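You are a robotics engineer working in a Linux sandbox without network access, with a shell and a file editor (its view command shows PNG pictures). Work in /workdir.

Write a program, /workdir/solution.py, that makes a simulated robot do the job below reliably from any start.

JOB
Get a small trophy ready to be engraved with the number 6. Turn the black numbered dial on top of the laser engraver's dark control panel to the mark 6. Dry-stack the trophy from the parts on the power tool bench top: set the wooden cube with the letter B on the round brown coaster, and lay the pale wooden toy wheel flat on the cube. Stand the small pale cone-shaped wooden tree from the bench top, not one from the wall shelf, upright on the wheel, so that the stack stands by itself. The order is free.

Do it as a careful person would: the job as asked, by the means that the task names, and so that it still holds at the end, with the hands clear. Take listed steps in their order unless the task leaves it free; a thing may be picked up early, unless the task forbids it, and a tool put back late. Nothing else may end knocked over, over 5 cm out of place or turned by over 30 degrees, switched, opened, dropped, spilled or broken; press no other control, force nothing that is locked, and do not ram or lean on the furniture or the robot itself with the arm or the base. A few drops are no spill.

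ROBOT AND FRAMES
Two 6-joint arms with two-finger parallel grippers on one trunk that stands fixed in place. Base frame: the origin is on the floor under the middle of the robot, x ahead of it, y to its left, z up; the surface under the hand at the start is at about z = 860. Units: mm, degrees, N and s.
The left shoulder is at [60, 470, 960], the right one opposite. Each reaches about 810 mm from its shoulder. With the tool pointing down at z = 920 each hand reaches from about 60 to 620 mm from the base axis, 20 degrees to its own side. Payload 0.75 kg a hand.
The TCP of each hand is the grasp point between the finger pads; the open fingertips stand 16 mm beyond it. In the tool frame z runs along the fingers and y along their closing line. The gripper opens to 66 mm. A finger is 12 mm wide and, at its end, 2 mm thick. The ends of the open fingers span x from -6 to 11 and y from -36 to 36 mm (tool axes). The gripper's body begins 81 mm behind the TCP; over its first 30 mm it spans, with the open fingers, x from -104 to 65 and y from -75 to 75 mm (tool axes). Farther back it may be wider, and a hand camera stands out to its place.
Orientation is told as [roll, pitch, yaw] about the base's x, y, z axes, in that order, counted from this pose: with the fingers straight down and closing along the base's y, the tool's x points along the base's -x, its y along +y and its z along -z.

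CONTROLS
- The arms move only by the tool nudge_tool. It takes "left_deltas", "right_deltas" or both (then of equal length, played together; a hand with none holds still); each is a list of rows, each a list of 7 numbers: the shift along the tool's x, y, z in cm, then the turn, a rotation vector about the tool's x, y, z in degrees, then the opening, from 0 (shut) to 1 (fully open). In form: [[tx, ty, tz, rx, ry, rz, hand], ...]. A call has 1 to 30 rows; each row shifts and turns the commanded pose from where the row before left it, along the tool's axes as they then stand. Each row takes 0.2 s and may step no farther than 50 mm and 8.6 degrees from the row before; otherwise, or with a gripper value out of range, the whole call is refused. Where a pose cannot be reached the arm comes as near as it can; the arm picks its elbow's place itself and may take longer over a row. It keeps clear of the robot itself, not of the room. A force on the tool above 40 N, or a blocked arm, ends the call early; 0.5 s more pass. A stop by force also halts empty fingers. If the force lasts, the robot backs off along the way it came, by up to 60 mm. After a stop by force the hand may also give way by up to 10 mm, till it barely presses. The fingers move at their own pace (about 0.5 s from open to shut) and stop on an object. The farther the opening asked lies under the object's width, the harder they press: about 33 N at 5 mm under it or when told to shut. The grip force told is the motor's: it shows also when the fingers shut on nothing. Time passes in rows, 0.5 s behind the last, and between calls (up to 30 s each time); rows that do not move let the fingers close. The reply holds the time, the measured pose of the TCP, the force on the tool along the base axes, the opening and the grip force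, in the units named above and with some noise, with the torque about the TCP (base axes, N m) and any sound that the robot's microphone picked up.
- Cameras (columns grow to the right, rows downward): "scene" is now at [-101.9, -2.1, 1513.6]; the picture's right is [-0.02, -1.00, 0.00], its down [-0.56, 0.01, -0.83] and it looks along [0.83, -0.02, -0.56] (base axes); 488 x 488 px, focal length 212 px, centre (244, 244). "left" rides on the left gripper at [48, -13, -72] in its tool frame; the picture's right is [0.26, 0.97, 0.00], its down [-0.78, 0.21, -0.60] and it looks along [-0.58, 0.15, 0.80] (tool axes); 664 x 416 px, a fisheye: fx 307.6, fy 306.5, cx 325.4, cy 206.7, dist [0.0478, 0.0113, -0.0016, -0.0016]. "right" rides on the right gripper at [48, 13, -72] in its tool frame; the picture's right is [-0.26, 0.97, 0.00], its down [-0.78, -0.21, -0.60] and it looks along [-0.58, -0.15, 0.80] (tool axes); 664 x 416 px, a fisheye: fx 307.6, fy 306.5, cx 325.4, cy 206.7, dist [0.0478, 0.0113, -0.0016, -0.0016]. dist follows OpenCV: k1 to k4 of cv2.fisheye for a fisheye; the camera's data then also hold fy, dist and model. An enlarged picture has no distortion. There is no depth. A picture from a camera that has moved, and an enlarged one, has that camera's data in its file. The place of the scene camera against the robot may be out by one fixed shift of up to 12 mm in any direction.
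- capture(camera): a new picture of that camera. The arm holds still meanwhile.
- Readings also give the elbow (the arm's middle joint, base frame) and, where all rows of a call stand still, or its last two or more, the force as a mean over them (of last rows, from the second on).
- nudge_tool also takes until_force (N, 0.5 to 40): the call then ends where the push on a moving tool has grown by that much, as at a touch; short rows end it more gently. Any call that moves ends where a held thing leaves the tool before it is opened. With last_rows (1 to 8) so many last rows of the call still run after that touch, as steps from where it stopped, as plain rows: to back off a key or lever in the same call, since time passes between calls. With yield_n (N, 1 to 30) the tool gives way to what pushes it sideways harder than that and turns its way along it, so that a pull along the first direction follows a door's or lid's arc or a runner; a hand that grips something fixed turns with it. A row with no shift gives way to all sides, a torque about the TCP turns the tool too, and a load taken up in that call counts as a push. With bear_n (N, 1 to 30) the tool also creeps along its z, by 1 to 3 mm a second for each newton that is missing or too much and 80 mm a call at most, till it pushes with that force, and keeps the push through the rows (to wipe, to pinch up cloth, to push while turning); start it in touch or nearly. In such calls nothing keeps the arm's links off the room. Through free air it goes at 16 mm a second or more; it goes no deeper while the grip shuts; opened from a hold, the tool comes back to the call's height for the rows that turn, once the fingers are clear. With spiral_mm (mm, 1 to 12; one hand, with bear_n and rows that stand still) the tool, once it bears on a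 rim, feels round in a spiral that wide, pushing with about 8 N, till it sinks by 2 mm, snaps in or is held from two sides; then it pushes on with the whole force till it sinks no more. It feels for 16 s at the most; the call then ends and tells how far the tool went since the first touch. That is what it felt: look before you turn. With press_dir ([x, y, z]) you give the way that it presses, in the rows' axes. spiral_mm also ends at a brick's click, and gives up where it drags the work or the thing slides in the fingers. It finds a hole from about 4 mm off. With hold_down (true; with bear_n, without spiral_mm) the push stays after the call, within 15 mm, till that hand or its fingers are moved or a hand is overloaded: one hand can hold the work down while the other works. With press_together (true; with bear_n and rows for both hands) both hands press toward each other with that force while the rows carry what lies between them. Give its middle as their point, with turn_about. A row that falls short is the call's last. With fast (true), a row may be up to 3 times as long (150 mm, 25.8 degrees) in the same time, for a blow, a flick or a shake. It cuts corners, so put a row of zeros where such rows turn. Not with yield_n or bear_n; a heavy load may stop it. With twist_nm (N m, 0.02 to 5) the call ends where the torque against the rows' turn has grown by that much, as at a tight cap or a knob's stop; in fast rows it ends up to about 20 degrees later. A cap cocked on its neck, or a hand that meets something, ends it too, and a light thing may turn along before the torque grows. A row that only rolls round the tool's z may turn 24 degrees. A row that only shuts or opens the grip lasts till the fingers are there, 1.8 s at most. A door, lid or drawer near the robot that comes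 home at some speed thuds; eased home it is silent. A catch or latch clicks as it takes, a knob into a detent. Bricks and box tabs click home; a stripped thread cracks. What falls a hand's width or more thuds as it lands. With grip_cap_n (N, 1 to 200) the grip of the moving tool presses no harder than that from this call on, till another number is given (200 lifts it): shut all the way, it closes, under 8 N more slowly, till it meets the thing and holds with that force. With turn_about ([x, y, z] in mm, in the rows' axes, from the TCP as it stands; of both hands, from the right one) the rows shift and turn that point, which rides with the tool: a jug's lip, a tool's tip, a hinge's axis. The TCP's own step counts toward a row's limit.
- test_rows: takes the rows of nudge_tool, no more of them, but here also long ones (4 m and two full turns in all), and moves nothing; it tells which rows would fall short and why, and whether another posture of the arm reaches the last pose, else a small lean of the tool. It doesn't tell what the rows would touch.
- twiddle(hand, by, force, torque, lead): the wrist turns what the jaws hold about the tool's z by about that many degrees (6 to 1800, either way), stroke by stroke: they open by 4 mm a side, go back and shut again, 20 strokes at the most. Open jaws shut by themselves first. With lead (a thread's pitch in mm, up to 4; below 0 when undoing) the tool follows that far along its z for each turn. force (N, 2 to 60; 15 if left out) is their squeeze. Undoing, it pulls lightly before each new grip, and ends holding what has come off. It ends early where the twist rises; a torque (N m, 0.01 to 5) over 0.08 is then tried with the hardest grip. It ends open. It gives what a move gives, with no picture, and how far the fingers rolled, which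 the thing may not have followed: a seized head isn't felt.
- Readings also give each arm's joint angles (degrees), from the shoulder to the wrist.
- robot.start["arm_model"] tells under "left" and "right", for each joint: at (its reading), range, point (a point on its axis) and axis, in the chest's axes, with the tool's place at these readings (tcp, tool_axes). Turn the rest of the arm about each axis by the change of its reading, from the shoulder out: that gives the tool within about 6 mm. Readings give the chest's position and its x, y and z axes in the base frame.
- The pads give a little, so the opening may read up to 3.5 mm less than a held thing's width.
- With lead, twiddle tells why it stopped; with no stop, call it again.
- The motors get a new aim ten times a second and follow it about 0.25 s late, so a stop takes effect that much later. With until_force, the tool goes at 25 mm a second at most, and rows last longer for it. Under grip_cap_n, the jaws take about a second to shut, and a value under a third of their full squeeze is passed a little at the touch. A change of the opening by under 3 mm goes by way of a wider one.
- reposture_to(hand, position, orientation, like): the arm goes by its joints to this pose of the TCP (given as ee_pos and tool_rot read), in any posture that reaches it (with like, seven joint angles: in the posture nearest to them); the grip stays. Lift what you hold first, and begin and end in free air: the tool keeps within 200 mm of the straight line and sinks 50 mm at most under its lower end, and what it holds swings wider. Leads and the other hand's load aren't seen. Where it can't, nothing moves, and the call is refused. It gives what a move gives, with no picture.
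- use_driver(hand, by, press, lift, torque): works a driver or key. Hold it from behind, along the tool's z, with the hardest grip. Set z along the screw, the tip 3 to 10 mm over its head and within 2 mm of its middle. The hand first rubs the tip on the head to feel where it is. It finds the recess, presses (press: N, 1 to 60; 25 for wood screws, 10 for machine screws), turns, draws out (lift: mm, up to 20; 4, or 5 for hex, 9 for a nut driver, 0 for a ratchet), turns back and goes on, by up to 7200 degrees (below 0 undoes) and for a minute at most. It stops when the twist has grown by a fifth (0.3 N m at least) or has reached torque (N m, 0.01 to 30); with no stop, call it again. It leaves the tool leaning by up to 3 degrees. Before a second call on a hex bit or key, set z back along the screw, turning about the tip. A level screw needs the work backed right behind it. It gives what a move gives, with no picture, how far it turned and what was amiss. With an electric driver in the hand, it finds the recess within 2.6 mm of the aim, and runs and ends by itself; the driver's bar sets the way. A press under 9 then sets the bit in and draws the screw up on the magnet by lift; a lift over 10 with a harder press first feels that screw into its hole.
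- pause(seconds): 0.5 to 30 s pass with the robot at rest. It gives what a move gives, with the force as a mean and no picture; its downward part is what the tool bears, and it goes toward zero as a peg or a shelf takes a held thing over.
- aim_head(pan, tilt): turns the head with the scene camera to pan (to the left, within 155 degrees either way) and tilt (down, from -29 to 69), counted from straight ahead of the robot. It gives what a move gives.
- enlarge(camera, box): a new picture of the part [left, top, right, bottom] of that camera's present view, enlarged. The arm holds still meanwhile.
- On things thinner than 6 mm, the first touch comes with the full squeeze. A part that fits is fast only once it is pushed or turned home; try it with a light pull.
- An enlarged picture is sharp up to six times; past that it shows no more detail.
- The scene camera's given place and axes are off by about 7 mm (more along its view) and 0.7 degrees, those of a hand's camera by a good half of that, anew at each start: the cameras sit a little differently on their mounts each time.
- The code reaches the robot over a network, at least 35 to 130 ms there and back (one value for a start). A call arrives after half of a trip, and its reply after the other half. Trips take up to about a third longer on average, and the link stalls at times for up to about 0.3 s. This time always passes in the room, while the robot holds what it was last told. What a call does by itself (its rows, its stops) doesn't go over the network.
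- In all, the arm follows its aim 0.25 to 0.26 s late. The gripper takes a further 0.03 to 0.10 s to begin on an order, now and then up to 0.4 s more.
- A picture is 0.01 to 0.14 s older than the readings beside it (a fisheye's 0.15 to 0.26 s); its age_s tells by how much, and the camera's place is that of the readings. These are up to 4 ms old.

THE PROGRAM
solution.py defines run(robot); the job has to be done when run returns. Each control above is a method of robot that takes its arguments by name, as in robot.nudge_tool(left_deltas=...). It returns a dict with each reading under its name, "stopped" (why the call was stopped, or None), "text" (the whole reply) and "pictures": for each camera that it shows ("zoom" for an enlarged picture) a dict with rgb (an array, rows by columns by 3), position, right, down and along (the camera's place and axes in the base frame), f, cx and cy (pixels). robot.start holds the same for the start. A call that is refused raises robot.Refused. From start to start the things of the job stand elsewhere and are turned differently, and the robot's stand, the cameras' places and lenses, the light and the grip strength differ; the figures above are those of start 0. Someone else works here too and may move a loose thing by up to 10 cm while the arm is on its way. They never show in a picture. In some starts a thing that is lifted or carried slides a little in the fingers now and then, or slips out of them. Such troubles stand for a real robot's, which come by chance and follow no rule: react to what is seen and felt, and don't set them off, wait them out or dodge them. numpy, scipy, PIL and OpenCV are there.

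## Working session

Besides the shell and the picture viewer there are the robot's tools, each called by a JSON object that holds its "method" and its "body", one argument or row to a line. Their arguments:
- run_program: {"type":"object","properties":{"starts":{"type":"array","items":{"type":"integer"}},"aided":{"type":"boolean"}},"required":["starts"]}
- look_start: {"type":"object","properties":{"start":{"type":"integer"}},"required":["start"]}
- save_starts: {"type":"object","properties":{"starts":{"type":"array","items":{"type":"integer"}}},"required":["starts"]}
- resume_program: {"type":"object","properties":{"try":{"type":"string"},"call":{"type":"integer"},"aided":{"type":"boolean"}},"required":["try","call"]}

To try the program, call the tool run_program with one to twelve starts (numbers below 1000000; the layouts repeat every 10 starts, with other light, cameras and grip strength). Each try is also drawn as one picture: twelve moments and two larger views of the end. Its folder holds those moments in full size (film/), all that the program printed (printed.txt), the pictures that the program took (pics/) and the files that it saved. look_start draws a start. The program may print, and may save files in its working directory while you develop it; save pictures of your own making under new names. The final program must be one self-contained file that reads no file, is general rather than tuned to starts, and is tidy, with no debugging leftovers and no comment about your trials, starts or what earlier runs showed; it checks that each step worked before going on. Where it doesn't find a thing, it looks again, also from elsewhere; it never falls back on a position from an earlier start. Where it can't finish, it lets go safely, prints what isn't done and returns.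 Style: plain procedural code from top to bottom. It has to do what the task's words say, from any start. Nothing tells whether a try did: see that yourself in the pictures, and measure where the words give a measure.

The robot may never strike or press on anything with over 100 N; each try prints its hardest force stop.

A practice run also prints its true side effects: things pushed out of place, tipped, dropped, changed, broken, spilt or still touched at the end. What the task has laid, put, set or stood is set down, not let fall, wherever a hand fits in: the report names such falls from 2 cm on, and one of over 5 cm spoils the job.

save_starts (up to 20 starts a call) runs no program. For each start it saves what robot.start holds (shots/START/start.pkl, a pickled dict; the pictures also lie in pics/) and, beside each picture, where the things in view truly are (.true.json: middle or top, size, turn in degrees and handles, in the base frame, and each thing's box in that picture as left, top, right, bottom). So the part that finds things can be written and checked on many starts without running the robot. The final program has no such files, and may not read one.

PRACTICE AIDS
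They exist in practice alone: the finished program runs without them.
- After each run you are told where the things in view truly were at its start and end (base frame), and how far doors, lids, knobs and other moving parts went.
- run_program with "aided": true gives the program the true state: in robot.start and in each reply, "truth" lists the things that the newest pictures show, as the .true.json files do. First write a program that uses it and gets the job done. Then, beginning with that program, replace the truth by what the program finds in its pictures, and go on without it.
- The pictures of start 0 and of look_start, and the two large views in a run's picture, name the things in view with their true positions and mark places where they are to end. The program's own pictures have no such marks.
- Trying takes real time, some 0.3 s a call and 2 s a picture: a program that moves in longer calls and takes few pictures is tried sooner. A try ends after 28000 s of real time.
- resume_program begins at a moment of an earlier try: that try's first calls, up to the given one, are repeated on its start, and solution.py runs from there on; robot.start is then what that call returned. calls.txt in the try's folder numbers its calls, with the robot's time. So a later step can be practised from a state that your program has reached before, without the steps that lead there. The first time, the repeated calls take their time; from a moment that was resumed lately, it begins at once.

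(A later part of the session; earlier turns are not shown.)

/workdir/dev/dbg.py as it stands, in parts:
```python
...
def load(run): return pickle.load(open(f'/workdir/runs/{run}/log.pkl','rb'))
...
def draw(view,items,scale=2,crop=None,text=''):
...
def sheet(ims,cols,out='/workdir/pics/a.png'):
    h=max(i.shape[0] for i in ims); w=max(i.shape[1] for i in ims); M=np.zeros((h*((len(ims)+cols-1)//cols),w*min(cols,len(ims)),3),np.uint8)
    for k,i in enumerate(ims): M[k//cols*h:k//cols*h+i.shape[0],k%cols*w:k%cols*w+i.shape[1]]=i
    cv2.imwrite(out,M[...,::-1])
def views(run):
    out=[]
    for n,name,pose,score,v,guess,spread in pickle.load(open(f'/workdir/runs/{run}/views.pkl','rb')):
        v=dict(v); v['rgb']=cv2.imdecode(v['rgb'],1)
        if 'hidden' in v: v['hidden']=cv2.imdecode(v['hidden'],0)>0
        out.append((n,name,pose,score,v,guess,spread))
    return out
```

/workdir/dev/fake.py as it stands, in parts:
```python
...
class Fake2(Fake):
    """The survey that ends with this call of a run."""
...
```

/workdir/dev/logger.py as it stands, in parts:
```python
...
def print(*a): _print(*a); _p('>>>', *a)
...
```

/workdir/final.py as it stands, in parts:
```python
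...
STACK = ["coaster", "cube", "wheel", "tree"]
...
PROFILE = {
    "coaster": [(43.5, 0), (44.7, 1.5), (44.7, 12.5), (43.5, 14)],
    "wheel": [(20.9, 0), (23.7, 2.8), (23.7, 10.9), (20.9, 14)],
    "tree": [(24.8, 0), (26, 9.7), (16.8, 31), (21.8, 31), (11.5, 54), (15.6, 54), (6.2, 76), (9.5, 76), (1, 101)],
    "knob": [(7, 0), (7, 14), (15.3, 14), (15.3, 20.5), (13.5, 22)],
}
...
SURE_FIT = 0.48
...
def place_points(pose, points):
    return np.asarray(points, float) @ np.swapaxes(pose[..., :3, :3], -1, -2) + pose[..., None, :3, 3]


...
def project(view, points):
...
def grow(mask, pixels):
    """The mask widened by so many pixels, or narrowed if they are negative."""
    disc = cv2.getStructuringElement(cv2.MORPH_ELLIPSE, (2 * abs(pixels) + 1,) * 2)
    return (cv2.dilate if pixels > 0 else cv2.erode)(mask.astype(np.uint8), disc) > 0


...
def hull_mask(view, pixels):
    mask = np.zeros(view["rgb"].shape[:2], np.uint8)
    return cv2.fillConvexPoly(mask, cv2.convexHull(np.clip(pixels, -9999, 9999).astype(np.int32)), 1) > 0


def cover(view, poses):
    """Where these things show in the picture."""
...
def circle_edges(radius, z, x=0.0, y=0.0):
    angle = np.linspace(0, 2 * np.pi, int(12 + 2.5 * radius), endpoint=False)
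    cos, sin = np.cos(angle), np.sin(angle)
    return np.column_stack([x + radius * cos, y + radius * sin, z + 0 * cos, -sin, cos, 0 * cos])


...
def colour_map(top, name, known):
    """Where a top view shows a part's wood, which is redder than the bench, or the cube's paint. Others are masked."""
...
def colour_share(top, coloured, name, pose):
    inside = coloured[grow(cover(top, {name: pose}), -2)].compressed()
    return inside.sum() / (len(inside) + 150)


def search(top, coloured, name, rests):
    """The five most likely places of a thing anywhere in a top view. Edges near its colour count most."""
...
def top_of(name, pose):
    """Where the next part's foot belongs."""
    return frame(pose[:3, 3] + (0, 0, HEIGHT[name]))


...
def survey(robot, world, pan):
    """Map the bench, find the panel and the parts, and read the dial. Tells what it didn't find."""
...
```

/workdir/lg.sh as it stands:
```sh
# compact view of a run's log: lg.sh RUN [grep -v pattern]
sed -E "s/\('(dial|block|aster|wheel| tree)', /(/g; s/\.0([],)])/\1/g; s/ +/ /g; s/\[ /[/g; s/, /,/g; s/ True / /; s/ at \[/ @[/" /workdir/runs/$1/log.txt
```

```bash
cd /workdir; sh lg.sh 021_start50 | awk -F'[[ ]' '$2>=118 && $2<=176' | grep -E "tree|look" | cut -c1-150; sh lg.sh 021_start50 | awk -F'[[ ]' '$2>=221' | cut -c1-150 | head -50; cd dev; python3 - <<'EOF'
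exec(open('fake.py').read())
V=views('021_start50'); ims=[]
for n,name,pose,score,v,guess,spread in V:
    if name=='tree' and 176>=n>=120 and spread[3]==14: ims.append(draw(v,[(name,pose)],1,300,f'{n} {score:.2f}'))
sheet(ims[:18],6); print(len(ims))
EOF
```

```text
[121 255s] fit head tree 0.14 [-33. 4.8 0. ] [0. 0. 0.] @[411.6 -83.8 928. ]
[123 255s] fit head tree 0.13 [-0.9 0.8 0. ] [0. 0. 0.] @[343.1 -349.2 860. ]
[123 255s] fit head tree 0.13 [-0. 0. 0.] [0. 0. 0.] @[343.1 -349.2 860. ]
[123 255s] fit head tree 0.17 [2.5 -4.4 0.6] [-9.4 -5. 0.5] @[345.6 -353.6 860.6]
[124 255s] fit head tree 0.12 [-3.9 3. 0. ] [0. 0. 0.] @[348.9 -356.7 860. ]
[124 255s] fit head tree 0.13 [-0.9 0.1 0. ] [0. 0. 0.] @[348. -356.6 860. ]
[124 255s] fit head tree 0.18 [1.8 -1.2 0.2] [-3.3 -5.5 -1.6] @[349.8 -357.8 860.2]
[125 255s] fit head tree 0.28 [0. -0.3 0. ] [-0.3 0. -0.1] @[328.1 -353.2 888.7]
[125 255s] fit head tree 0.28 [-0. -0. 0.] [-0. -0. -0.] @[328.2 -353.3 888.4]
[125 255s] fit head tree 0.29 [0.8 0.6 0.5] [0.6 0.9 1.3] @[329. -352.7 888.9]
[126 255s] fit head tree 0.28 [0.1 -0.4 0. ] [-0.4 -0. -0.1] @[328.1 -353.2 888.7]
[126 255s] fit head tree 0.28 [-0. -0. 0.] [-0. -0. -0.] @[328.2 -353.3 888.4]
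[126 255s] fit head tree 0.29 [0.8 0.6 0.5] [0.6 0.8 -0. ] @[329. -352.7 888.9]
[127 255s] fit head tree 0.16 [-0.4 -5. 0. ] [3.7 0. -0.3] @[411.2 -335.2 885.1]
[127 255s] fit head tree 0.17 [-0. -0. 0.] [0. 0. -0.] @[411.4 -335.3 884.8]
[127 255s] fit head tree 0.17 [-0.6 0.3 -1. ] [0. -1.7 -1.7] @[410.8 -335.1 883.8]
[128 255s] fit head tree 0.12 [1.7 -1.8 0. ] [4.4 -0. -0.4] @[351.4 -355.9 885.1]
[128 255s] fit head tree 0.12 [0. -0.1 0. ] [0.1 0. -0. ] @[351.6 -356.1 884.8]
[128 255s] fit head tree 0.14 [0.6 -1.3 -4.6] [1. -7.6 -3. ] @[352.3 -357.5 880.2]
[129 255s] fit head tree 0.20 [2. -1.6 0. ] [0.5 0. -1.3] @[343.5 -345.8 868.5]
[129 255s] fit head tree 0.20 [0.1 -0.1 0. ] [0. -0. -0.] @[343.7 -345.9 868.3]
[129 255s] fit head tree 0.24 [-0.1 0.1 0.4] [0.9 1.7 1.2] @[343.5 -345.8 868.7]
[130 255s] fit head tree 0.21 [-1.7 0.5 0. ] [4.3 0. -11.9] @[343.9 -345.5 868.5]
[130 255s] fit head tree 0.21 [0. 0. 0.] [0.1 0. -0.3] @[344. -345.6 868.3]
[130 255s] fit head tree 0.25 [-0.4 0.1 0.4] [1.6 1.8 -0.8] @[343.7 -345.5 868.7]
[130 255s] SURVEY ['tree'] 2.984362941732009 3 (90) ([451,-80,894],0) ([451,-79,867],0) ([448,-81,921],0) ([378,-327,876],104)
[132 304s] look w 65.7 (90) ([451,-80,894],0) ([451,-79,867],0) ([448,-81,921],0) ([378,-327,876],104)
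[132 304s] fit hand tree 0.00 [0. 0. 0.] [0. 0. 0.] @[518.2 -366.7 860. ]
[132 304s] fit hand tree 0.00 [0. 0. 0.] [0. 0. 0.] @[518.2 -366.7 860. ]
[132 304s] fit hand tree 0.00 [0. 0. 0.] [0. 0. 0.] @[518.2 -366.7 860. ]
[132 304s] fit hand tree 0.00 [0. 0. 0.] [0. 0. 0.] @[500.4 -317.9 860. ]
[132 304s] fit hand tree 0.00 [0. 0. 0.] [0. 0. 0.] @[500.4 -317.9 860. ]
[132 304s] fit hand tree 0.00 [0. 0. 0.] [0. 0. 0.] @[500.4 -317.9 860. ]
[132 304s] fit hand tree 0.00 [0. 0. 0.] [0. -0. 0.] @[508.9 -385.4 888.7]
[132 304s] fit hand tree 0.00 [0. 0. 0.] [0. -0. 0.] @[509. -385.8 888.4]
[132 304s] fit hand tree 0.00 [0. 0. 0.] [0. -0. 0.] @[509. -385.8 888.4]
[132 304s] fit hand tree 0.00 [0. 0. 0.] [0. -0. -0.] @[491.3 -307.4 888.7]
[132 304s] fit hand tree 0.00 [0. 0. 0.] [0. -0. -0.] @[491.4 -307.8 888.4]
[132 304s] fit hand tree 0.00 [0. 0. 0.] [0. -0. -0.] @[491.4 -307.8 888.4]
[132 304s] fit hand tree 0.00 [0. 0. 0.] [-0. 0. 0.] @[512.3 -369.9 885.1]
[132 304s] fit hand tree 0.00 [0. 0. 0.] [-0. 0. 0.] @[512.4 -370.3 884.8]
[132 304s] fit hand tree 0.00 [0. 0. 0.] [-0. 0. 0.] @[512.4 -370.3 884.8]
[132 304s] fit hand tree 0.00 [0. 0. 0.] [-0. -0. -0.] @[512.8 -369.8 885.1]
[132 304s] fit hand tree 0.00 [0. 0. 0.] [-0. -0. -0.] @[513. -370.2 884.8]
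[132 304s] fit hand tree 0.00 [0. 0. 0.] [-0. -0. -0.] @[513. -370.2 884.8]
[132 304s] fit hand tree 0.00 [0. 0. 0.] [-0. 0. -0.] @[514.5 -362.8 868.5]
[132 304s] fit hand tree 0.00 [0. 0. 0.] [-0. 0. -0.] @[514.6 -363.1 868.3]
[132 304s] fit hand tree 0.00 [0. 0. 0.] [-0. 0. -0.] @[514.6 -363.1 868.3]
[132 304s] fit hand tree 0.00 [0. 0. 0.] [0. -0. 0.] @[523.7 -358.2 868.5]
[132 304s] fit hand tree 0.00 [0. 0. 0.] [0. -0. 0.] @[523.8 -358.5 868.3]
[132 304s] fit hand tree 0.00 [0. 0. 0.] [0. -0. 0.] @[523.8 -358.5 868.3]
[135 344s] look L w 66.0 (90) ([451,-80,894],0) ([451,-79,867],0) ([448,-81,921],0) ([378,-327,876],104)
[135 344s] fit hand tree 0.10 [-4.2 -1.4 0. ] [-2.9 0. -0.7] @[235.3 150.3 888.7]
[135 344s] fit hand tree 0.10 [-0.4 -0.2 0. ] [-0.3 -0. -0.1] @[234.8 150.3 888.4]
[135 344s] fit hand tree 0.16 [2.5 -3.5 7.7] [2.2 13.6 -3.2] @[237.2 146.8 896.1]
[135 344s] fit hand tree 0.18 [1.1 -0.8 0. ] [-0.8 0. -0.2] @[243.4 -91.3 888.7]
[135 344s] fit hand tree 0.18 [-0. 0. 0.] [0. -0. 0.] @[243.3 -91.2 888.4]
[135 344s] fit hand tree 0.19 [-0.4 -1.3 -3.4] [1.1 -5.6 -3.9] @[242.9 -92.5 885. ]
[135 344s] fit hand tree 0.09 [0.5 0.1 0. ] [0.2 0. -0. ] @[239.5 151.3 885.1]
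[135 344s] fit hand tree 0.07 [-0.7 -0.3 0. ] [-0.5 0. 0. ] @[238.8 151.3 884.8]
[135 344s] fit hand tree 0.11 [-3. -5.7 -6.7] [-1.4 -11.1 7.1] @[235.8 145.6 878.1]
[135 344s] fit hand tree 0.22 [0.4 0. 0. ] [0.2 -0. -0. ] @[240.3 74.2 885.1]
[135 344s] fit hand tree 0.22 [0.2 0. 0. ] [0.1 0. -0. ] @[240.4 74.4 884.8]
[135 344s] fit hand tree 0.22 [-0.3 0.2 0.2] [-0.1 0.3 2.4] @[240.1 74.7 885. ]
[136 379s] >>> Not found: tree.
[144 380s] fit head tree 0.11 [-33. 8.5 0. ] [0. 0. 0.] @[415.4 -81.5 928. ]
[146 380s] fit head tree 0.11 [-0.3 -0.2 0. ] [0. 0. 0.] @[349.1 -350.8 860. ]
[146 380s] fit head tree 0.11 [0. -0. 0.] [0. 0. 0.] @[349.1 -350.8 860. ]
[146 380s] fit head tree 0.17 [1.1 -3.6 0.3] [-6.2 -4.7 0.9] @[350.3 -354.4 860.3]
[147 380s] fit head tree 0.10 [-0.1 -0.5 0. ] [0. 0. 0.] @[352.3 -360. 860. ]
[147 380s] fit head tree 0.10 [0. -0. 0.] [0. 0. 0.] @[352.3 -360. 860. ]
[147 380s] fit head tree 0.14 [0.4 -0.7 0. ] [-2.5 -0.6 -0.5] @[352.7 -360.7 860. ]
[148 380s] fit head tree 0.25 [0.6 -0.1 0. ] [-0.1 0. -0. ] @[333.1 -355.2 888.7]
[148 380s] fit head tree 0.24 [0. 0. 0.] [0. 0. 0.] @[333.3 -355.3 888.4]
[148 380s] fit head tree 0.27 [0.1 0.1 0.4] [0.2 0.7 -2.7] @[333.4 -355.2 888.8]
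[149 380s] fit head tree 0.24 [0.9 -0.1 0. ] [-0. 0. -0.] @[333.4 -355.1 888.7]
[149 380s] fit head tree 0.24 [-0. 0. 0.] [0. -0. 0.] @[333.6 -355.2 888.4]
[149 380s] fit head tree 0.27 [-0.2 0.1 0.4] [0.2 0.6 -2.5] @[333.4 -355.2 888.8]
[150 380s] fit head tree 0.13 [1.2 -0.1 0. ] [-0. 0. 0.] @[415.7 -335.3 885.1]
[150 380s] fit head tree 0.13 [-0. -0. 0.] [0. 0. -0.] @[415.9 -335.5 884.8]
[150 380s] fit head tree 0.14 [-1. -0.7 -0.3] [0.8 -0.5 3. ] @[414.9 -336.2 884.5]
[151 380s] fit head tree 0.12 [1.1 -2. 0. ] [-1.1 0. 0.1] @[325. -377.4 885.1]
[151 380s] fit head tree 0.12 [0. 0. 0.] [0.1 0. -0. ] @[325.2 -377.6 884.8]
[151 380s] fit head tree 0.13 [0.2 -0.1 -0.1] [-0.2 -0.2 -1.9] @[325.4 -377.7 884.7]
[152 380s] fit head tree 0.19 [2.6 -2.5 0. ] [1.2 -0. -3.3] @[348.2 -347.9 868.5]
[152 380s] fit head tree 0.19 [-0.1 -0.8 0. ] [0.4 -0. -1. ] @[348.3 -348.8 868.3]
[152 380s] fit head tree 0.24 [0.5 -0.7 0.8] [2.5 3.3 0.2] @[348.8 -349.5 869.1]
[153 380s] fit head tree 0.19 [-0.3 0.7 0. ] [-0.5 -0. 1.5] @[348.6 -347.1 868.5]
[153 380s] fit head tree 0.19 [-0. -0. 0.] [0. -0. -0.1] @[348.7 -347.2 868.3]
[153 380s] fit head tree 0.20 [0.7 -0.5 0.1] [0.6 0.6 -0.7] @[349.4 -347.8 868.4]
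[153 380s] SURVEY ['tree'] 2.981847078618011 3 (90) ([451,-80,894],0) ([451,-79,867],0) ([448,-81,921],0) ([378,-327,876],104)
[155 446s] look w 65.7 (90) ([451,-80,894],0) ([451,-79,867],0) ([448,-81,921],0) ([378,-327,876],104)
[155 446s] fit hand tree 0.00 [0. 0. 0.] [0. 0. 0.] @[501.5 -320.5 860. ]
[155 446s] fit hand tree 0.00 [0. 0. 0.] [0. 0. 0.] @[501.5 -320.5 860. ]
[155 446s] fit hand tree 0.00 [0. 0. 0.] [0. 0. 0.] @[501.5 -320.5 860. ]
[155 446s] fit hand tree 0.00 [0. 0. 0.] [0. 0. 0.] @[503. -328.2 860. ]
[155 446s] fit hand tree 0.00 [0. 0. 0.] [0. 0. 0.] @[503. -328.2 860. ]
[155 446s] fit hand tree 0.00 [0. 0. 0.] [0. 0. 0.] @[503. -328.2 860. ]
[155 446s] fit hand tree 0.19 [-1.7 0.5 0. ] [-2.4 0. -0.6] @[795.9 -244.8 888.7]
[155 446s] fit hand tree 0.19 [-0.1 0.1 0. ] [-0. -0. -0.] @[796. -245.1 888.4]
[155 446s] fit hand tree 0.26 [4.7 2.8 -7.3] [4.5 -11.7 -9.8] @[800.8 -242.2 881.1]
[155 446s] fit hand tree 0.00 [0. 0. 0.] [-0. -0. -0.] @[506.3 -382.8 888.7]
[155 446s] fit hand tree 0.00 [0. 0. 0.] [-0. -0. -0.] @[506.4 -383.2 888.4]
[155 446s] fit hand tree 0.00 [0. 0. 0.] [-0. -0. -0.] @[506.4 -383.2 888.4]
[155 446s] fit hand tree 0.00 [0. 0. 0.] [0. 0. 0.] @[509.2 -358.8 885.1]
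[155 446s] fit hand tree 0.00 [0. 0. 0.] [0. 0. 0.] @[509.4 -359.2 884.8]
[155 446s] fit hand tree 0.00 [0. 0. 0.] [0. 0. 0.] @[509.4 -359.2 884.8]
[155 446s] fit hand tree 0.00 [0. 0. 0.] [-0. -0. 0.] @[511.1 -364.8 885.1]
[155 446s] fit hand tree 0.00 [0. 0. 0.] [-0. -0. 0.] @[511.2 -365.2 884.8]
[155 446s] fit hand tree 0.00 [0. 0. 0.] [-0. -0. 0.] @[511.2 -365.2 884.8]
[155 446s] fit hand tree 0.00 [0. 0. 0.] [-0. 0. 0.] @[510.3 -361.8 868.5]
[155 446s] fit hand tree 0.00 [0. 0. 0.] [-0. 0. 0.] @[510.4 -362.2 868.3]
[155 446s] fit hand tree 0.00 [0. 0. 0.] [-0. 0. 0.] @[510.4 -362.2 868.3]
[155 446s] fit hand tree 0.00 [0. 0. 0.] [-0. -0. 0.] @[509.6 -361.6 868.5]
[155 446s] fit hand tree 0.00 [0. 0. 0.] [-0. -0. 0.] @[509.7 -361.9 868.3]
[155 446s] fit hand tree 0.00 [0. 0. 0.] [-0. -0. 0.] @[509.7 -361.9 868.3]
[158 486s] look L w 66.0 (90) ([451,-80,894],0) ([451,-79,867],0) ([448,-81,921],0) ([378,-327,876],104)
[158 486s] fit hand tree 0.14 [-3.7 -2.1 0. ] [-2.7 -0. -0.7] @[241.7 138.1 888.7]
[158 486s] fit hand tree 0.13 [-0. -0.1 0. ] [-0. -0. -0.] @[241.5 138.3 888.4]
[158 486s] fit hand tree 0.14 [-0.4 0.3 0.2] [-0.2 0.4 3.1] @[241.1 138.5 888.6]
[158 486s] fit hand tree 0.17 [3. -2.7 0. ] [-1.7 0. -0.4] @[249.4 -92.2 888.7]
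[158 486s] fit hand tree 0.17 [-0. -0.2 0. ] [0.1 -0. 0. ] @[249.3 -92.2 888.4]
[158 486s] fit hand tree 0.19 [1.4 0.6 2.9] [-1.5 4.9 -0.7] @[250.7 -91.6 891.3]
[158 486s] fit hand tree 0.00 [0. 0. 0.] [-0. 0. 0.] @[242.2 145.2 885.1]
[158 486s] fit hand tree 0.00 [0. 0. 0.] [-0. 0. 0.] @[242.2 145.5 884.8]
[158 486s] fit hand tree 0.00 [0. 0. 0.] [-0. 0. 0.] @[242.2 145.5 884.8]
[158 486s] fit hand tree 0.18 [1. 1. 0.] [0.8 -0. -0.1] @[245.6 40.4 885.1]
[158 486s] fit hand tree 0.18 [-0.2 0.2 0. ] [-0.1 -0. 0. ] @[245.4 40.7 884.8]
[158 486s] fit hand tree 0.19 [-1.3 -1.4 -4. ] [-2.1 -6.6 -3.4] @[244.1 39.4 880.8]
[158 486s] fit hand tree 0.14 [-0.9 -0.2 0. ] [-0. 0. 0.1] @[250.6 -72.8 868.5]
[158 486s] fit hand tree 0.14 [-0. -0. 0.] [0. -0. -0.1] @[250.5 -72.7 868.3]
[158 486s] fit hand tree 0.17 [-0.9 -0.1 0.9] [-3.1 3.8 -3.6] @[249.6 -72.8 869.2]
[159 521s] >>> Not found: tree.
[167 522s] fit head tree 0.12 [-33. 2.6 0. ] [0. 0. 0.] @[408.6 -84.2 928. ]
[169 522s] fit head tree 0.13 [-0.4 1.9 0. ] [0. 0. 0.] @[339.2 -350.1 860. ]
[169 522s] fit head tree 0.13 [-0. 0. 0.] [0. 0. 0.] @[339.2 -350.1 860. ]
[169 522s] fit head tree 0.18 [3.1 0.1 0.4] [-7. -5.6 0.1] @[342.2 -349.9 860.4]
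[170 522s] fit head tree 0.07 [-0.1 0.4 0. ] [0. 0. 0.] @[374.2 -323.7 860. ]
[170 522s] fit head tree 0.07 [-0. 0. 0.] [0. 0. 0.] @[374.1 -323.7 860. ]
[170 522s] fit head tree 0.10 [2.3 -2.3 0.1] [-3.2 -2.7 1.8] @[376.4 -326. 860.1]
[171 522s] fit head tree 0.31 [-0.1 -0.3 0. ] [-0.4 0. -0.1] @[325.3 -350.6 888.7]
[171 522s] fit head tree 0.31 [0. 0. 0.] [0. -0. 0.] @[325.5 -350.6 888.4]
[171 522s] fit head tree 0.32 [-0.3 0.9 0.8] [1.1 1.4 -2.5] @[325.2 -349.8 889.2]
[172 522s] fit head tree 0.30 [-0.1 -0.1 0. ] [-0.2 -0. -0.1] @[325.3 -350.5 888.7]
[172 522s] fit head tree 0.30 [-0. -0. 0.] [-0.1 -0. -0. ] @[325.5 -350.6 888.4]
[172 522s] fit head tree 0.32 [-0.2 0.9 0.7] [1.1 1.1 2.2] @[325.3 -349.8 889.1]
[173 522s] fit head tree 0.16 [1.4 -0.4 0. ] [-0.7 0. 0.1] @[411. -329.3 885.1]
[173 522s] fit head tree 0.16 [-0. -0. 0.] [0. 0. -0.] @[411.2 -329.4 884.8]
[173 522s] fit head tree 0.16 [-1.1 -1.4 -0.9] [1.8 -1.5 -2.5] @[410.1 -330.8 883.9]
[174 522s] fit head tree 0.16 [1.1 -0.6 0. ] [-0.2 -0. 0. ] @[411. -329.3 885.1]
[174 522s] fit head tree 0.16 [0.1 -0.1 0. ] [0.1 -0. -0. ] @[411.3 -329.4 884.8]
[174 522s] fit head tree 0.16 [-1.2 -1.8 -1.1] [1.7 -1.9 -1.2] @[410.1 -331.2 883.7]
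[175 522s] fit head tree 0.20 [0.7 -3. 0. ] [3.7 -0. -10.2] @[337.7 -342.8 868.5]
[175 522s] fit head tree 0.20 [0.3 -0.3 0. ] [0.4 -0. -1.1] @[338.1 -343.2 868.3]
[175 522s] fit head tree 0.29 [2.4 -4.4 2.5] [7. 9.1 -1.1] @[340.5 -347.6 870.8]
[176 522s] fit head tree 0.17 [-0.8 0.7 0. ] [2.3 -0. -6.2] @[339.8 -341.3 868.5]
[176 522s] fit head tree 0.17 [-0.1 0. 0. ] [0.1 -0. -0.2] @[339.8 -341.4 868.3]
[176 522s] fit head tree 0.23 [1.4 -0.8 1.2] [6.4 4.3 2.2] @[341.3 -342.2 869.5]
[176 522s] PLAN tree right direct from [325.5 -350.6 888.4] [0.9 0.4 -0.2]
[221 700s] grip 0 44.7 [344.4 -324.5 890.3] F [6.5,5.3,1.1]
[222 702s] go r 5 [344.4 -324.5 910.3] [25. -27.] miss [-1.4 -0.7 -1.9] F11 [30. 91.]
[223 702s] arm [-3.2 -16.4 5.6 -0.6 5.4 -0.2] res [0.2 -0.3 -0.1 0.1 0. 0.1] [6.7 -8.1 1.2 -1.2 0.3 -0.3 2. 4. -3.3]
[223 702s] look L w 44.7 (90) ([451,-80,894],0) ([451,-79,867],0) ([448,-81,921],0) ([361,-317,893],105)
[223 702s] fit hand tree 0.33 [-0.1 0.2 0.4] [0.5 1.4 -0.8] @[310.9 -340.7 907.7]
[223 702s] fit hand tree 0.33 [-0.1 0.2 0.5] [0.5 1.5 3.2] @[310.9 -340.8 907.8]
[223 702s] fit hand tree 0.33 [0. 0. -0.] [-0. 0. 0.2] @[310.9 -340.8 907.7]
[223 702s] fit hand tree 0.33 [-0.1 0.1 0.6] [0.4 1.6 -1.4] @[310.9 -340.8 907.8]
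[223 702s] fit hand tree 0.33 [-0. 0.1 -0.1] [0.1 -0.1 -0. ] @[310.9 -340.7 907.8]
[223 702s] fit hand tree 0.33 [-0.1 0.3 0.4] [0.5 1.5 -1.7] @[310.9 -340.7 907.7]
[223 702s] fit hand tree 0.33 [0. -0.1 0.1] [-0.1 -0. 0.4] @[310.9 -340.7 907.8]
[223 702s] fit hand tree 0.33 [-0.1 0.2 0.5] [0.5 1.5 3.6] @[310.9 -340.7 907.8]
[223 702s] fit hand tree 0.33 [-0. -0. -0.1] [0.1 -0.1 0.1] @[310.9 -340.8 907.7]
[223 702s] fit hand tree 0.33 [-0.1 0.2 0.4] [0.4 1.5 -1.1] @[310.9 -340.7 907.7]
[223 702s] fit hand tree 0.33 [0. -0. 0.1] [-0. -0. -0.3] @[310.9 -340.8 907.8]
[223 702s] fit hand tree 0.33 [-0.1 0. 0.4] [0.5 1.5 7.8] @[310.9 -340.9 907.7]
[223 702s] fit hand tree 0.33 [-0. 0.2 0. ] [0.2 -0.1 0.6] @[310.9 -340.7 907.7]
[225 719s] go r 41 [449.1 -99.3 982. ] [123. 81.] miss [-0.9 -0.9 -2. ] F23 [57. 55.]
[226 719s] look w 44.7 (90) ([451,-80,894],0) ([451,-79,867],0) ([448,-81,921],0) ([442,-81,997],1)
[226 719s] fit hand tree 0.42 [0. 0.4 -0.5] [-0.4 -0.5 -1.7] @[441.8 -91.1 945.4]
[226 719s] fit hand tree 0.42 [0. 0.3 -0.5] [-0.2 -0.5 -6.3] @[441.8 -91.2 945.4]
[226 719s] fit hand tree 0.42 [0.1 0.1 0. ] [-0.1 0. -0.2] @[441.9 -91.1 945.4]
[226 719s] fit hand tree 0.42 [0.2 0.5 -0.5] [-0.4 -0.5 2.6] @[442. -91. 945.4]
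[226 719s] fit hand tree 0.42 [-0.2 -0. 0. ] [0.1 -0. -0.3] @[441.8 -91. 945.5]
[226 719s] fit hand tree 0.42 [0.1 0.5 -0.5] [-0.5 -0.5 -2.6] @[441.9 -91. 945.5]
[226 719s] fit hand tree 0.42 [-0.1 -0. 0. ] [0.1 -0. 0.3] @[441.8 -91. 945.5]
[226 719s] fit hand tree 0.42 [0.2 0.5 -0.5] [-0.5 -0.4 2. ] @[442. -91. 945.5]
[226 719s] fit hand tree 0.42 [-0.2 -0.1 -0. ] [0.1 -0.1 0.4] @[441.8 -91.1 945.4]
[226 719s] fit hand tree 0.42 [0. 0.5 -0.5] [-0.4 -0.6 -6.9] @[441.8 -91. 945.5]
[226 719s] fit hand tree 0.42 [0. -0.1 -0. ] [0. 0.1 0.3] @[441.8 -91. 945.5]
[226 719s] fit hand tree 0.42 [0.1 0.4 -0.5] [-0.4 -0.5 -2.7] @[441.9 -91.1 945.4]
[226 719s] fit hand tree 0.42 [-0.1 0.2 0. ] [-0. -0. 0.2] @[441.8 -90.9 945.5]
[227 726s] go r 2 [449.3 -99.2 969.6] [125. 81.] miss [-0.4 -0.1 -0.4] F23 [59. 54.]
[228 728s] go r 7 T [449.3 -99.2 957.6] [125. 81.] miss [0.3 0.8 4.2] F7 [60. 53.]
[230 731s] grip 66.0 65.7 [449.3 -98.3 962.5] F [-10.1,-5.6,-2]
[231 734s] go r 8 [483.4 -146.8 972.1] [125. 81.] miss [-1. 1.5 1.2] F27 [63. 46.]
[233 745s] go r 37 [294.9 -476.7 1160.5] [3. -4.] miss [0.6 0.5 0.6] F15 [-8. 79.]
[239 746s] fit head coaster 0.56 [0.8 0. -0.8] [0. 0. 0.] @[447.2 -86.6 859.2]
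[239 746s] fit head coaster 0.56 [-0.5 0.1 0. ] [0. 0. 0.] @[446.8 -86.6 860. ]
[240 746s] fit head panel 0.48 [-0.2 -0.1 0. ] [0. 0. -0.1] @[554.8 121.9 1050. ]
[241 746s] fit head tree 0.55 [-5.5 1.3 0. ] [0. 0. 0.] @[438.7 -87.4 928. ]
[241 746s] SURVEY [] 2.9995109233384327 4 (90) ([451,-80,894],0) ([451,-79,867],0) ([449,-81,921],0) ([442,-80,979],0)
[241 746s] >>> The dial is set and the trophy stands.Traceback (most recent call last):
  File "<stdin>", line 4, in <module>
  File "<string>", line 19, in draw
    return umr_minimum(a, axis, None, out, keepdims, initial, where)
ValueError: zero-size array to reduction operation minimum which has no identity
```

View /workdir/pics/a.png

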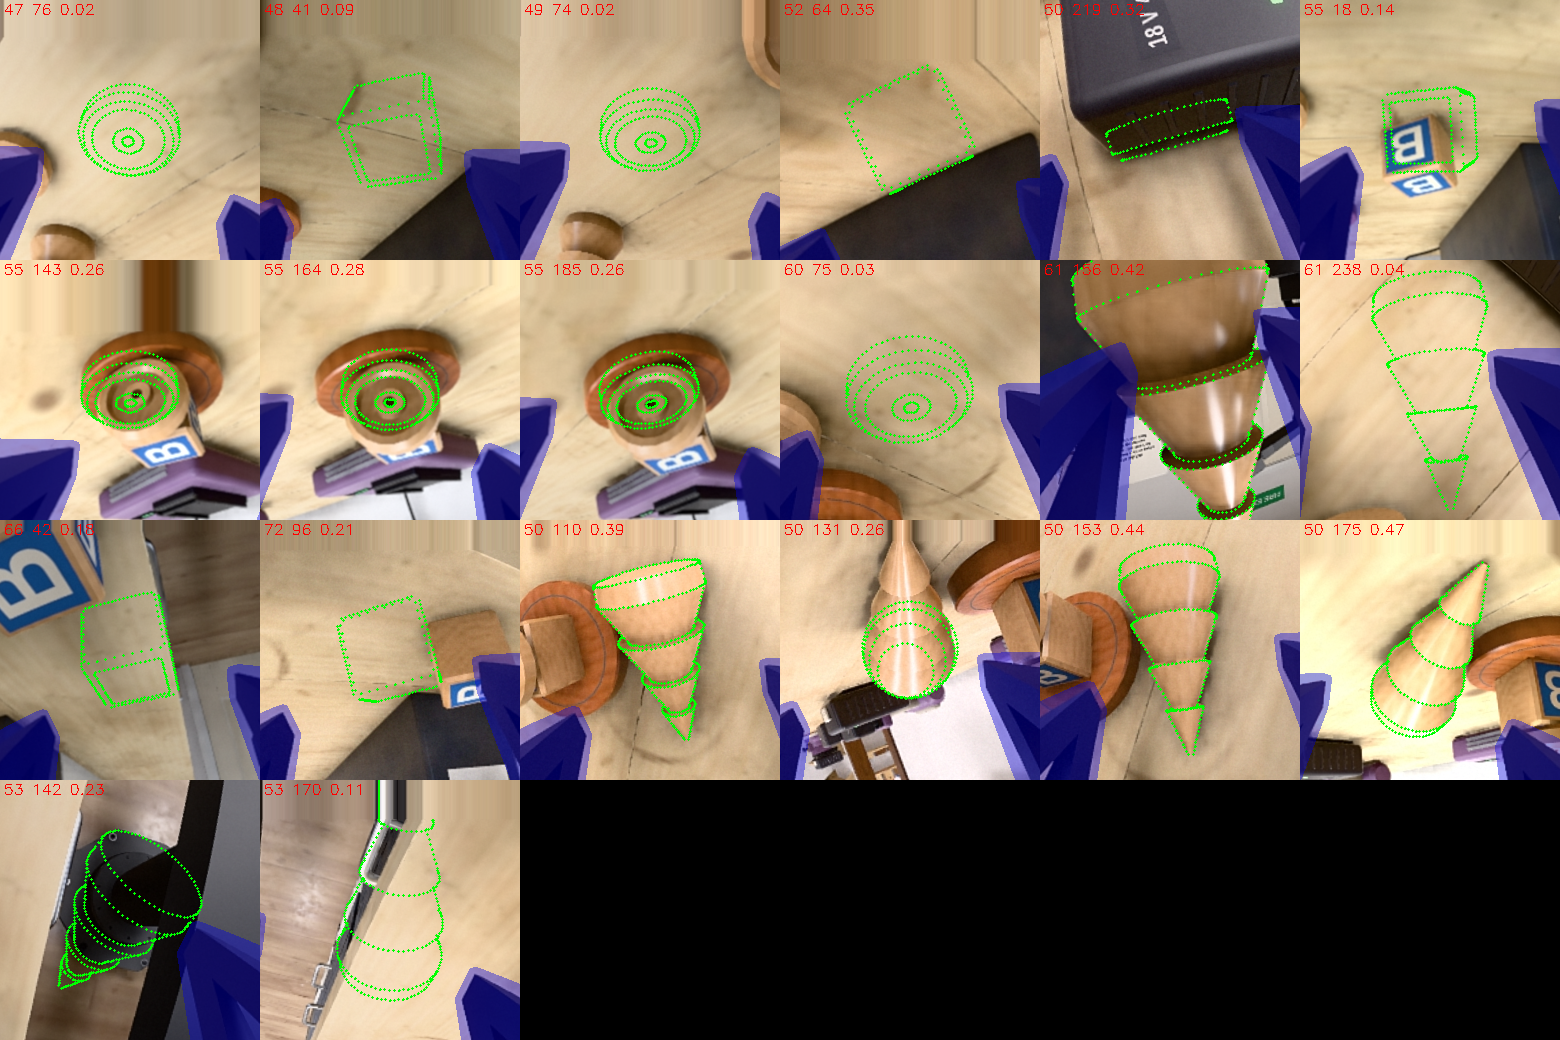

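```bash
cd /workdir/dev; python3 - <<'EOF'
exec(open('fake.py').read())
V=views('021_start50'); ims=[]
for n,name,pose,score,v,guess,spread in V:
    if name=='tree' and n in(125,148,171) and spread[3]==14:
        ims.append(draw(v,[(name,pose)],2,440,f'{n} {score:.2f}')); c=project(v,pose[:3,3]+pose[:3,2]*45); ims.append(cv2.resize(cv2.getRectSubPix(v['rgb'],(220,220),tuple(c)),None,fx=2,fy=2))
sheet(ims[::2]+ims[1::2],3); print(len(ims))
EOF
```

```text
6
```

View /workdir/pics/a.png

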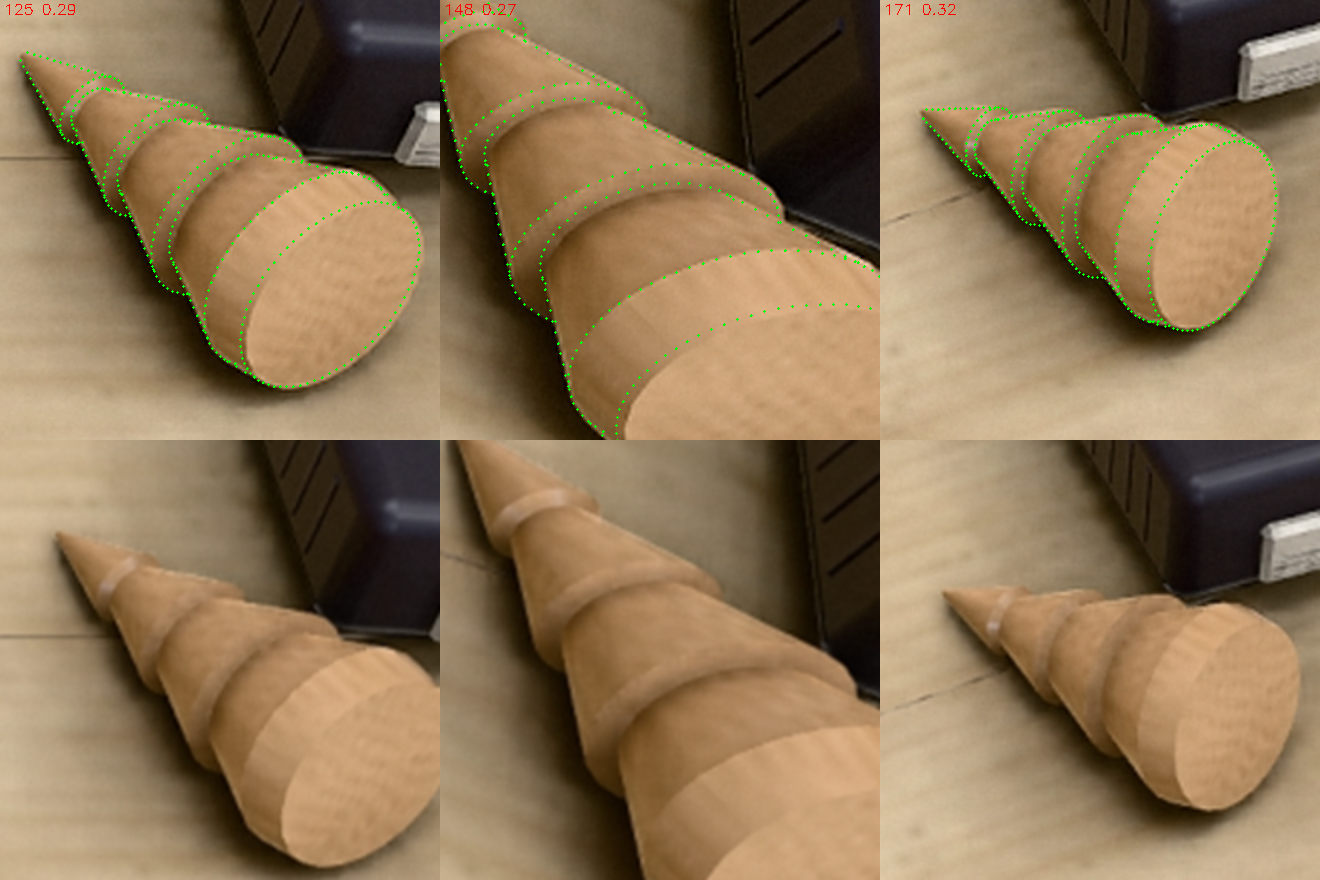

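```bash
cd /workdir/dev; cat > t35.py <<'EOF'
# all head candidates for dropped trees: saves (view, top, pose, score, error)
exec(open('fake.py').read()); import sys,re,time,glob,os
def states(run):
    L=open(f'/workdir/runs/{run}/log.txt').read().split('\n'); S=[(int(l[1:].split()[0]),l) for l in L if 'SURVEY' in l]; seen=[]
    for n,l in S:
        m=re.search(r"' tree', (\[.*?\]), (\d+)",l)
        if m and int(m[2])>10 and seen.count(m[1])<(3 if run=='021_start50' else 1): seen.append(m[1]); yield S[0][0],n,eval(m[1]),int(m[2])
_f=fit_loose; SURE_FIT=9
def fit_loose(v,n,g,c):
    P,sc=_f(v,n,g,c); S.append((n,{k:x for k,x in v.items() if k!='fields'},P,sc)); return P,sc
out=[]
for run in sys.argv[2:]:
    w0=None
    for n0,n,c,t in states(run):
        S=[]
        if w0 is None: w0={'stack':[]}; survey(Fake2(run,n0),w0,0); c0=eval(re.search(r"'aster', (\[.*?\])",open(f'/workdir/runs/{run}/log.txt').read())[1])
        w=dict(w0,stack=[w0['stack'][0]]); S=[]
        for k in STACK[:2]: w['stack'].append(top_of(k,w['stack'][-1]))
        miss=survey(Fake2(run,n),w,0); w['ground'].pop('fields',0); c=np.add(c,(w['stack'][0][:3,3]-c0)*(1,1,0))
        out.append((run,n,c,t,w,[s[1:] for s in S if s[0]=='tree'])); print(run,n,miss,flush=True)
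pickle.dump(out,open(sys.argv[1],'wb'))
EOF
(python3 t35.py /tmp/c1.pkl 020_start50 020_start51 020_start53 020_start55 020_start57 020_start58 > /tmp/a1.txt 2>&1 & python3 t35.py /tmp/c2.pkl 021_start50 021_start53 021_start57 021_start54 > /tmp/a2.txt 2>&1 ; wait); cat /tmp/a1.txt /tmp/a2.txt | tr '\n' ';'
```

```text
Still running in the background as job /tmp/bash_jobs.1000/b42a8bab1207 (pid 7527).
```

```bash
cd /workdir/dev; cat /tmp/a1.txt /tmp/a2.txt | tr '\n' ';'; echo; cat > t36.py <<'EOF'
exec(open('fake.py').read())
def silhouette(view,name,pose):
    m=np.zeros(view['rgb'].shape[:2],bool); P=PROFILE[name]
    for a,b in zip(P,P[1:]): m|=hull_mask(view,project(view,place_points(pose,np.vstack([circle_edges(*a),circle_edges(*b)])[:,:3])))
    return m
for run,n,c,t,w,S in pickle.load(open('/tmp/c1.pkl','rb'))+pickle.load(open('/tmp/c2.pkl','rb')):
    top=w['ground']; col=colour_map(top,'tree',{k:p for k,p in w['poses'].items() if k!='tree'}); rows=[]
    for v,P,sc in S:
        err=np.linalg.norm(P[:3,3]+51*P[:3,2]-c); tilt=np.degrees(np.arccos(P[2,2])); good=err<8 and abs(tilt-t)<8
        m=cover(top,{'tree':P}); ring=col[grow(m,6)&~grow(m,1)].compressed()
        rows.append((good,sc,colour_share(top,col,'tree',P),ring.mean() if len(ring) else 0,err))
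    G=[r for r in rows if r[0]]; B=sorted([r for r in rows if not r[0]],key=lambda r:-r[1])[:3]
    f=lambda r:'%.2f/%.2f/%.2f'%r[1:4]+('' if r[0] else '(%d)'%r[4])
    print(run[2:3],run[-2:],n,t,'good',f(max(G)) if G else None,' bad',*map(f,B))
EOF
python3 t36.py
```

```text
020_start50 105 [];020_start51 109 [];020_start51 182 [];020_start53 132 [];020_start55 109 [];020_start55 145 [];020_start57 109 [];020_start57 147 [];020_start58 139 [];021_start50 130 ['tree'];021_start50 153 ['tree'];021_start50 176 [];021_start50 212 [];021_start53 153 [];021_start53 190 [];021_start57 111 [];021_start57 149 [];021_start54 110 [];021_start54 153 [];021_start54 189 [];021_start54 228 [];
0 50 105 104 good 0.41/0.89/0.03  bad 0.34/0.78/0.14(22) 0.34/0.78/0.14(22) 0.21/0.80/0.22(48)
0 51 109 104 good 0.33/0.85/0.01  bad 0.18/0.01/0.04(129) 0.17/0.05/0.02(127) 0.15/0.06/0.02(137)
0 51 182 104 good 0.43/0.88/0.01  bad 0.30/0.78/0.06(21) 0.30/0.77/0.06(21) 0.23/0.75/0.22(48)
0 53 132 104 good 0.38/0.84/0.01  bad 0.24/0.70/0.23(54) 0.24/0.70/0.23(54) 0.24/0.74/0.05(23)
0 55 109 104 good 0.50/0.85/0.07  bad 0.32/0.75/0.20(24) 0.32/0.75/0.20(24) 0.23/0.75/0.28(49)
0 55 145 104 good 0.53/0.79/0.00  bad 0.24/0.69/0.21(24) 0.20/0.73/0.16(18) 0.14/0.58/0.31(48)
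0 57 109 104 good 0.43/0.92/0.08  bad 0.30/0.84/0.20(20) 0.30/0.84/0.20(20) 0.18/0.87/0.24(47)
0 57 147 104 good 0.46/0.87/0.07  bad 0.21/0.87/0.22(43) 0.21/0.86/0.22(43) 0.18/0.81/0.27(24)
0 58 139 104 good 0.45/0.87/0.05  bad 0.28/0.84/0.31(65) 0.19/0.66/0.18(64) 0.17/0.67/0.15(71)
1 50 130 104 good 0.29/0.82/0.08  bad 0.23/0.68/0.20(62) 0.21/0.62/0.17(63) 0.17/0.35/0.25(20)
1 50 153 104 good 0.24/0.81/0.11  bad 0.24/0.71/0.23(64) 0.22/0.77/0.35(72) 0.21/0.63/0.20(62)
1 50 176 104 good 0.31/0.82/0.07  bad 0.30/0.81/0.27(69) 0.29/0.81/0.27(69) 0.16/0.34/0.24(19)
1 50 212 104 good 0.30/0.82/0.02  bad 0.25/0.85/0.24(65) 0.18/0.72/0.20(62) 0.14/0.62/0.14(63)
1 53 153 104 good 0.45/0.86/0.04  bad 0.34/0.76/0.15(24) 0.34/0.76/0.15(24) 0.20/0.74/0.21(50)
1 53 190 104 good 0.37/0.84/0.03  bad 0.28/0.81/0.02(20) 0.28/0.81/0.02(20) 0.18/0.66/0.17(57)
1 57 111 104 good 0.45/0.88/0.02  bad 0.34/0.77/0.16(22) 0.34/0.77/0.16(22) 0.19/0.79/0.28(46)
1 57 149 104 good 0.46/0.85/0.04  bad 0.30/0.76/0.18(20) 0.30/0.76/0.19(20) 0.23/0.78/0.20(45)
1 54 110 104 good 0.34/0.86/0.01  bad 0.26/0.82/0.01(19) 0.26/0.82/0.01(19) 0.24/0.73/0.22(59)
1 54 153 104 good 0.44/0.92/0.05  bad 0.26/0.92/0.06(57) 0.25/0.92/0.23(62) 0.24/0.92/0.23(62)
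1 54 189 104 good 0.45/0.90/0.14  bad 0.22/0.87/0.13(61) 0.21/0.87/0.13(61) 0.16/0.71/0.16(83)
1 54 228 104 good 0.38/0.87/0.01  bad 0.29/0.84/0.00(18) 0.29/0.84/0.00(18) 0.19/0.73/0.19(54)
```

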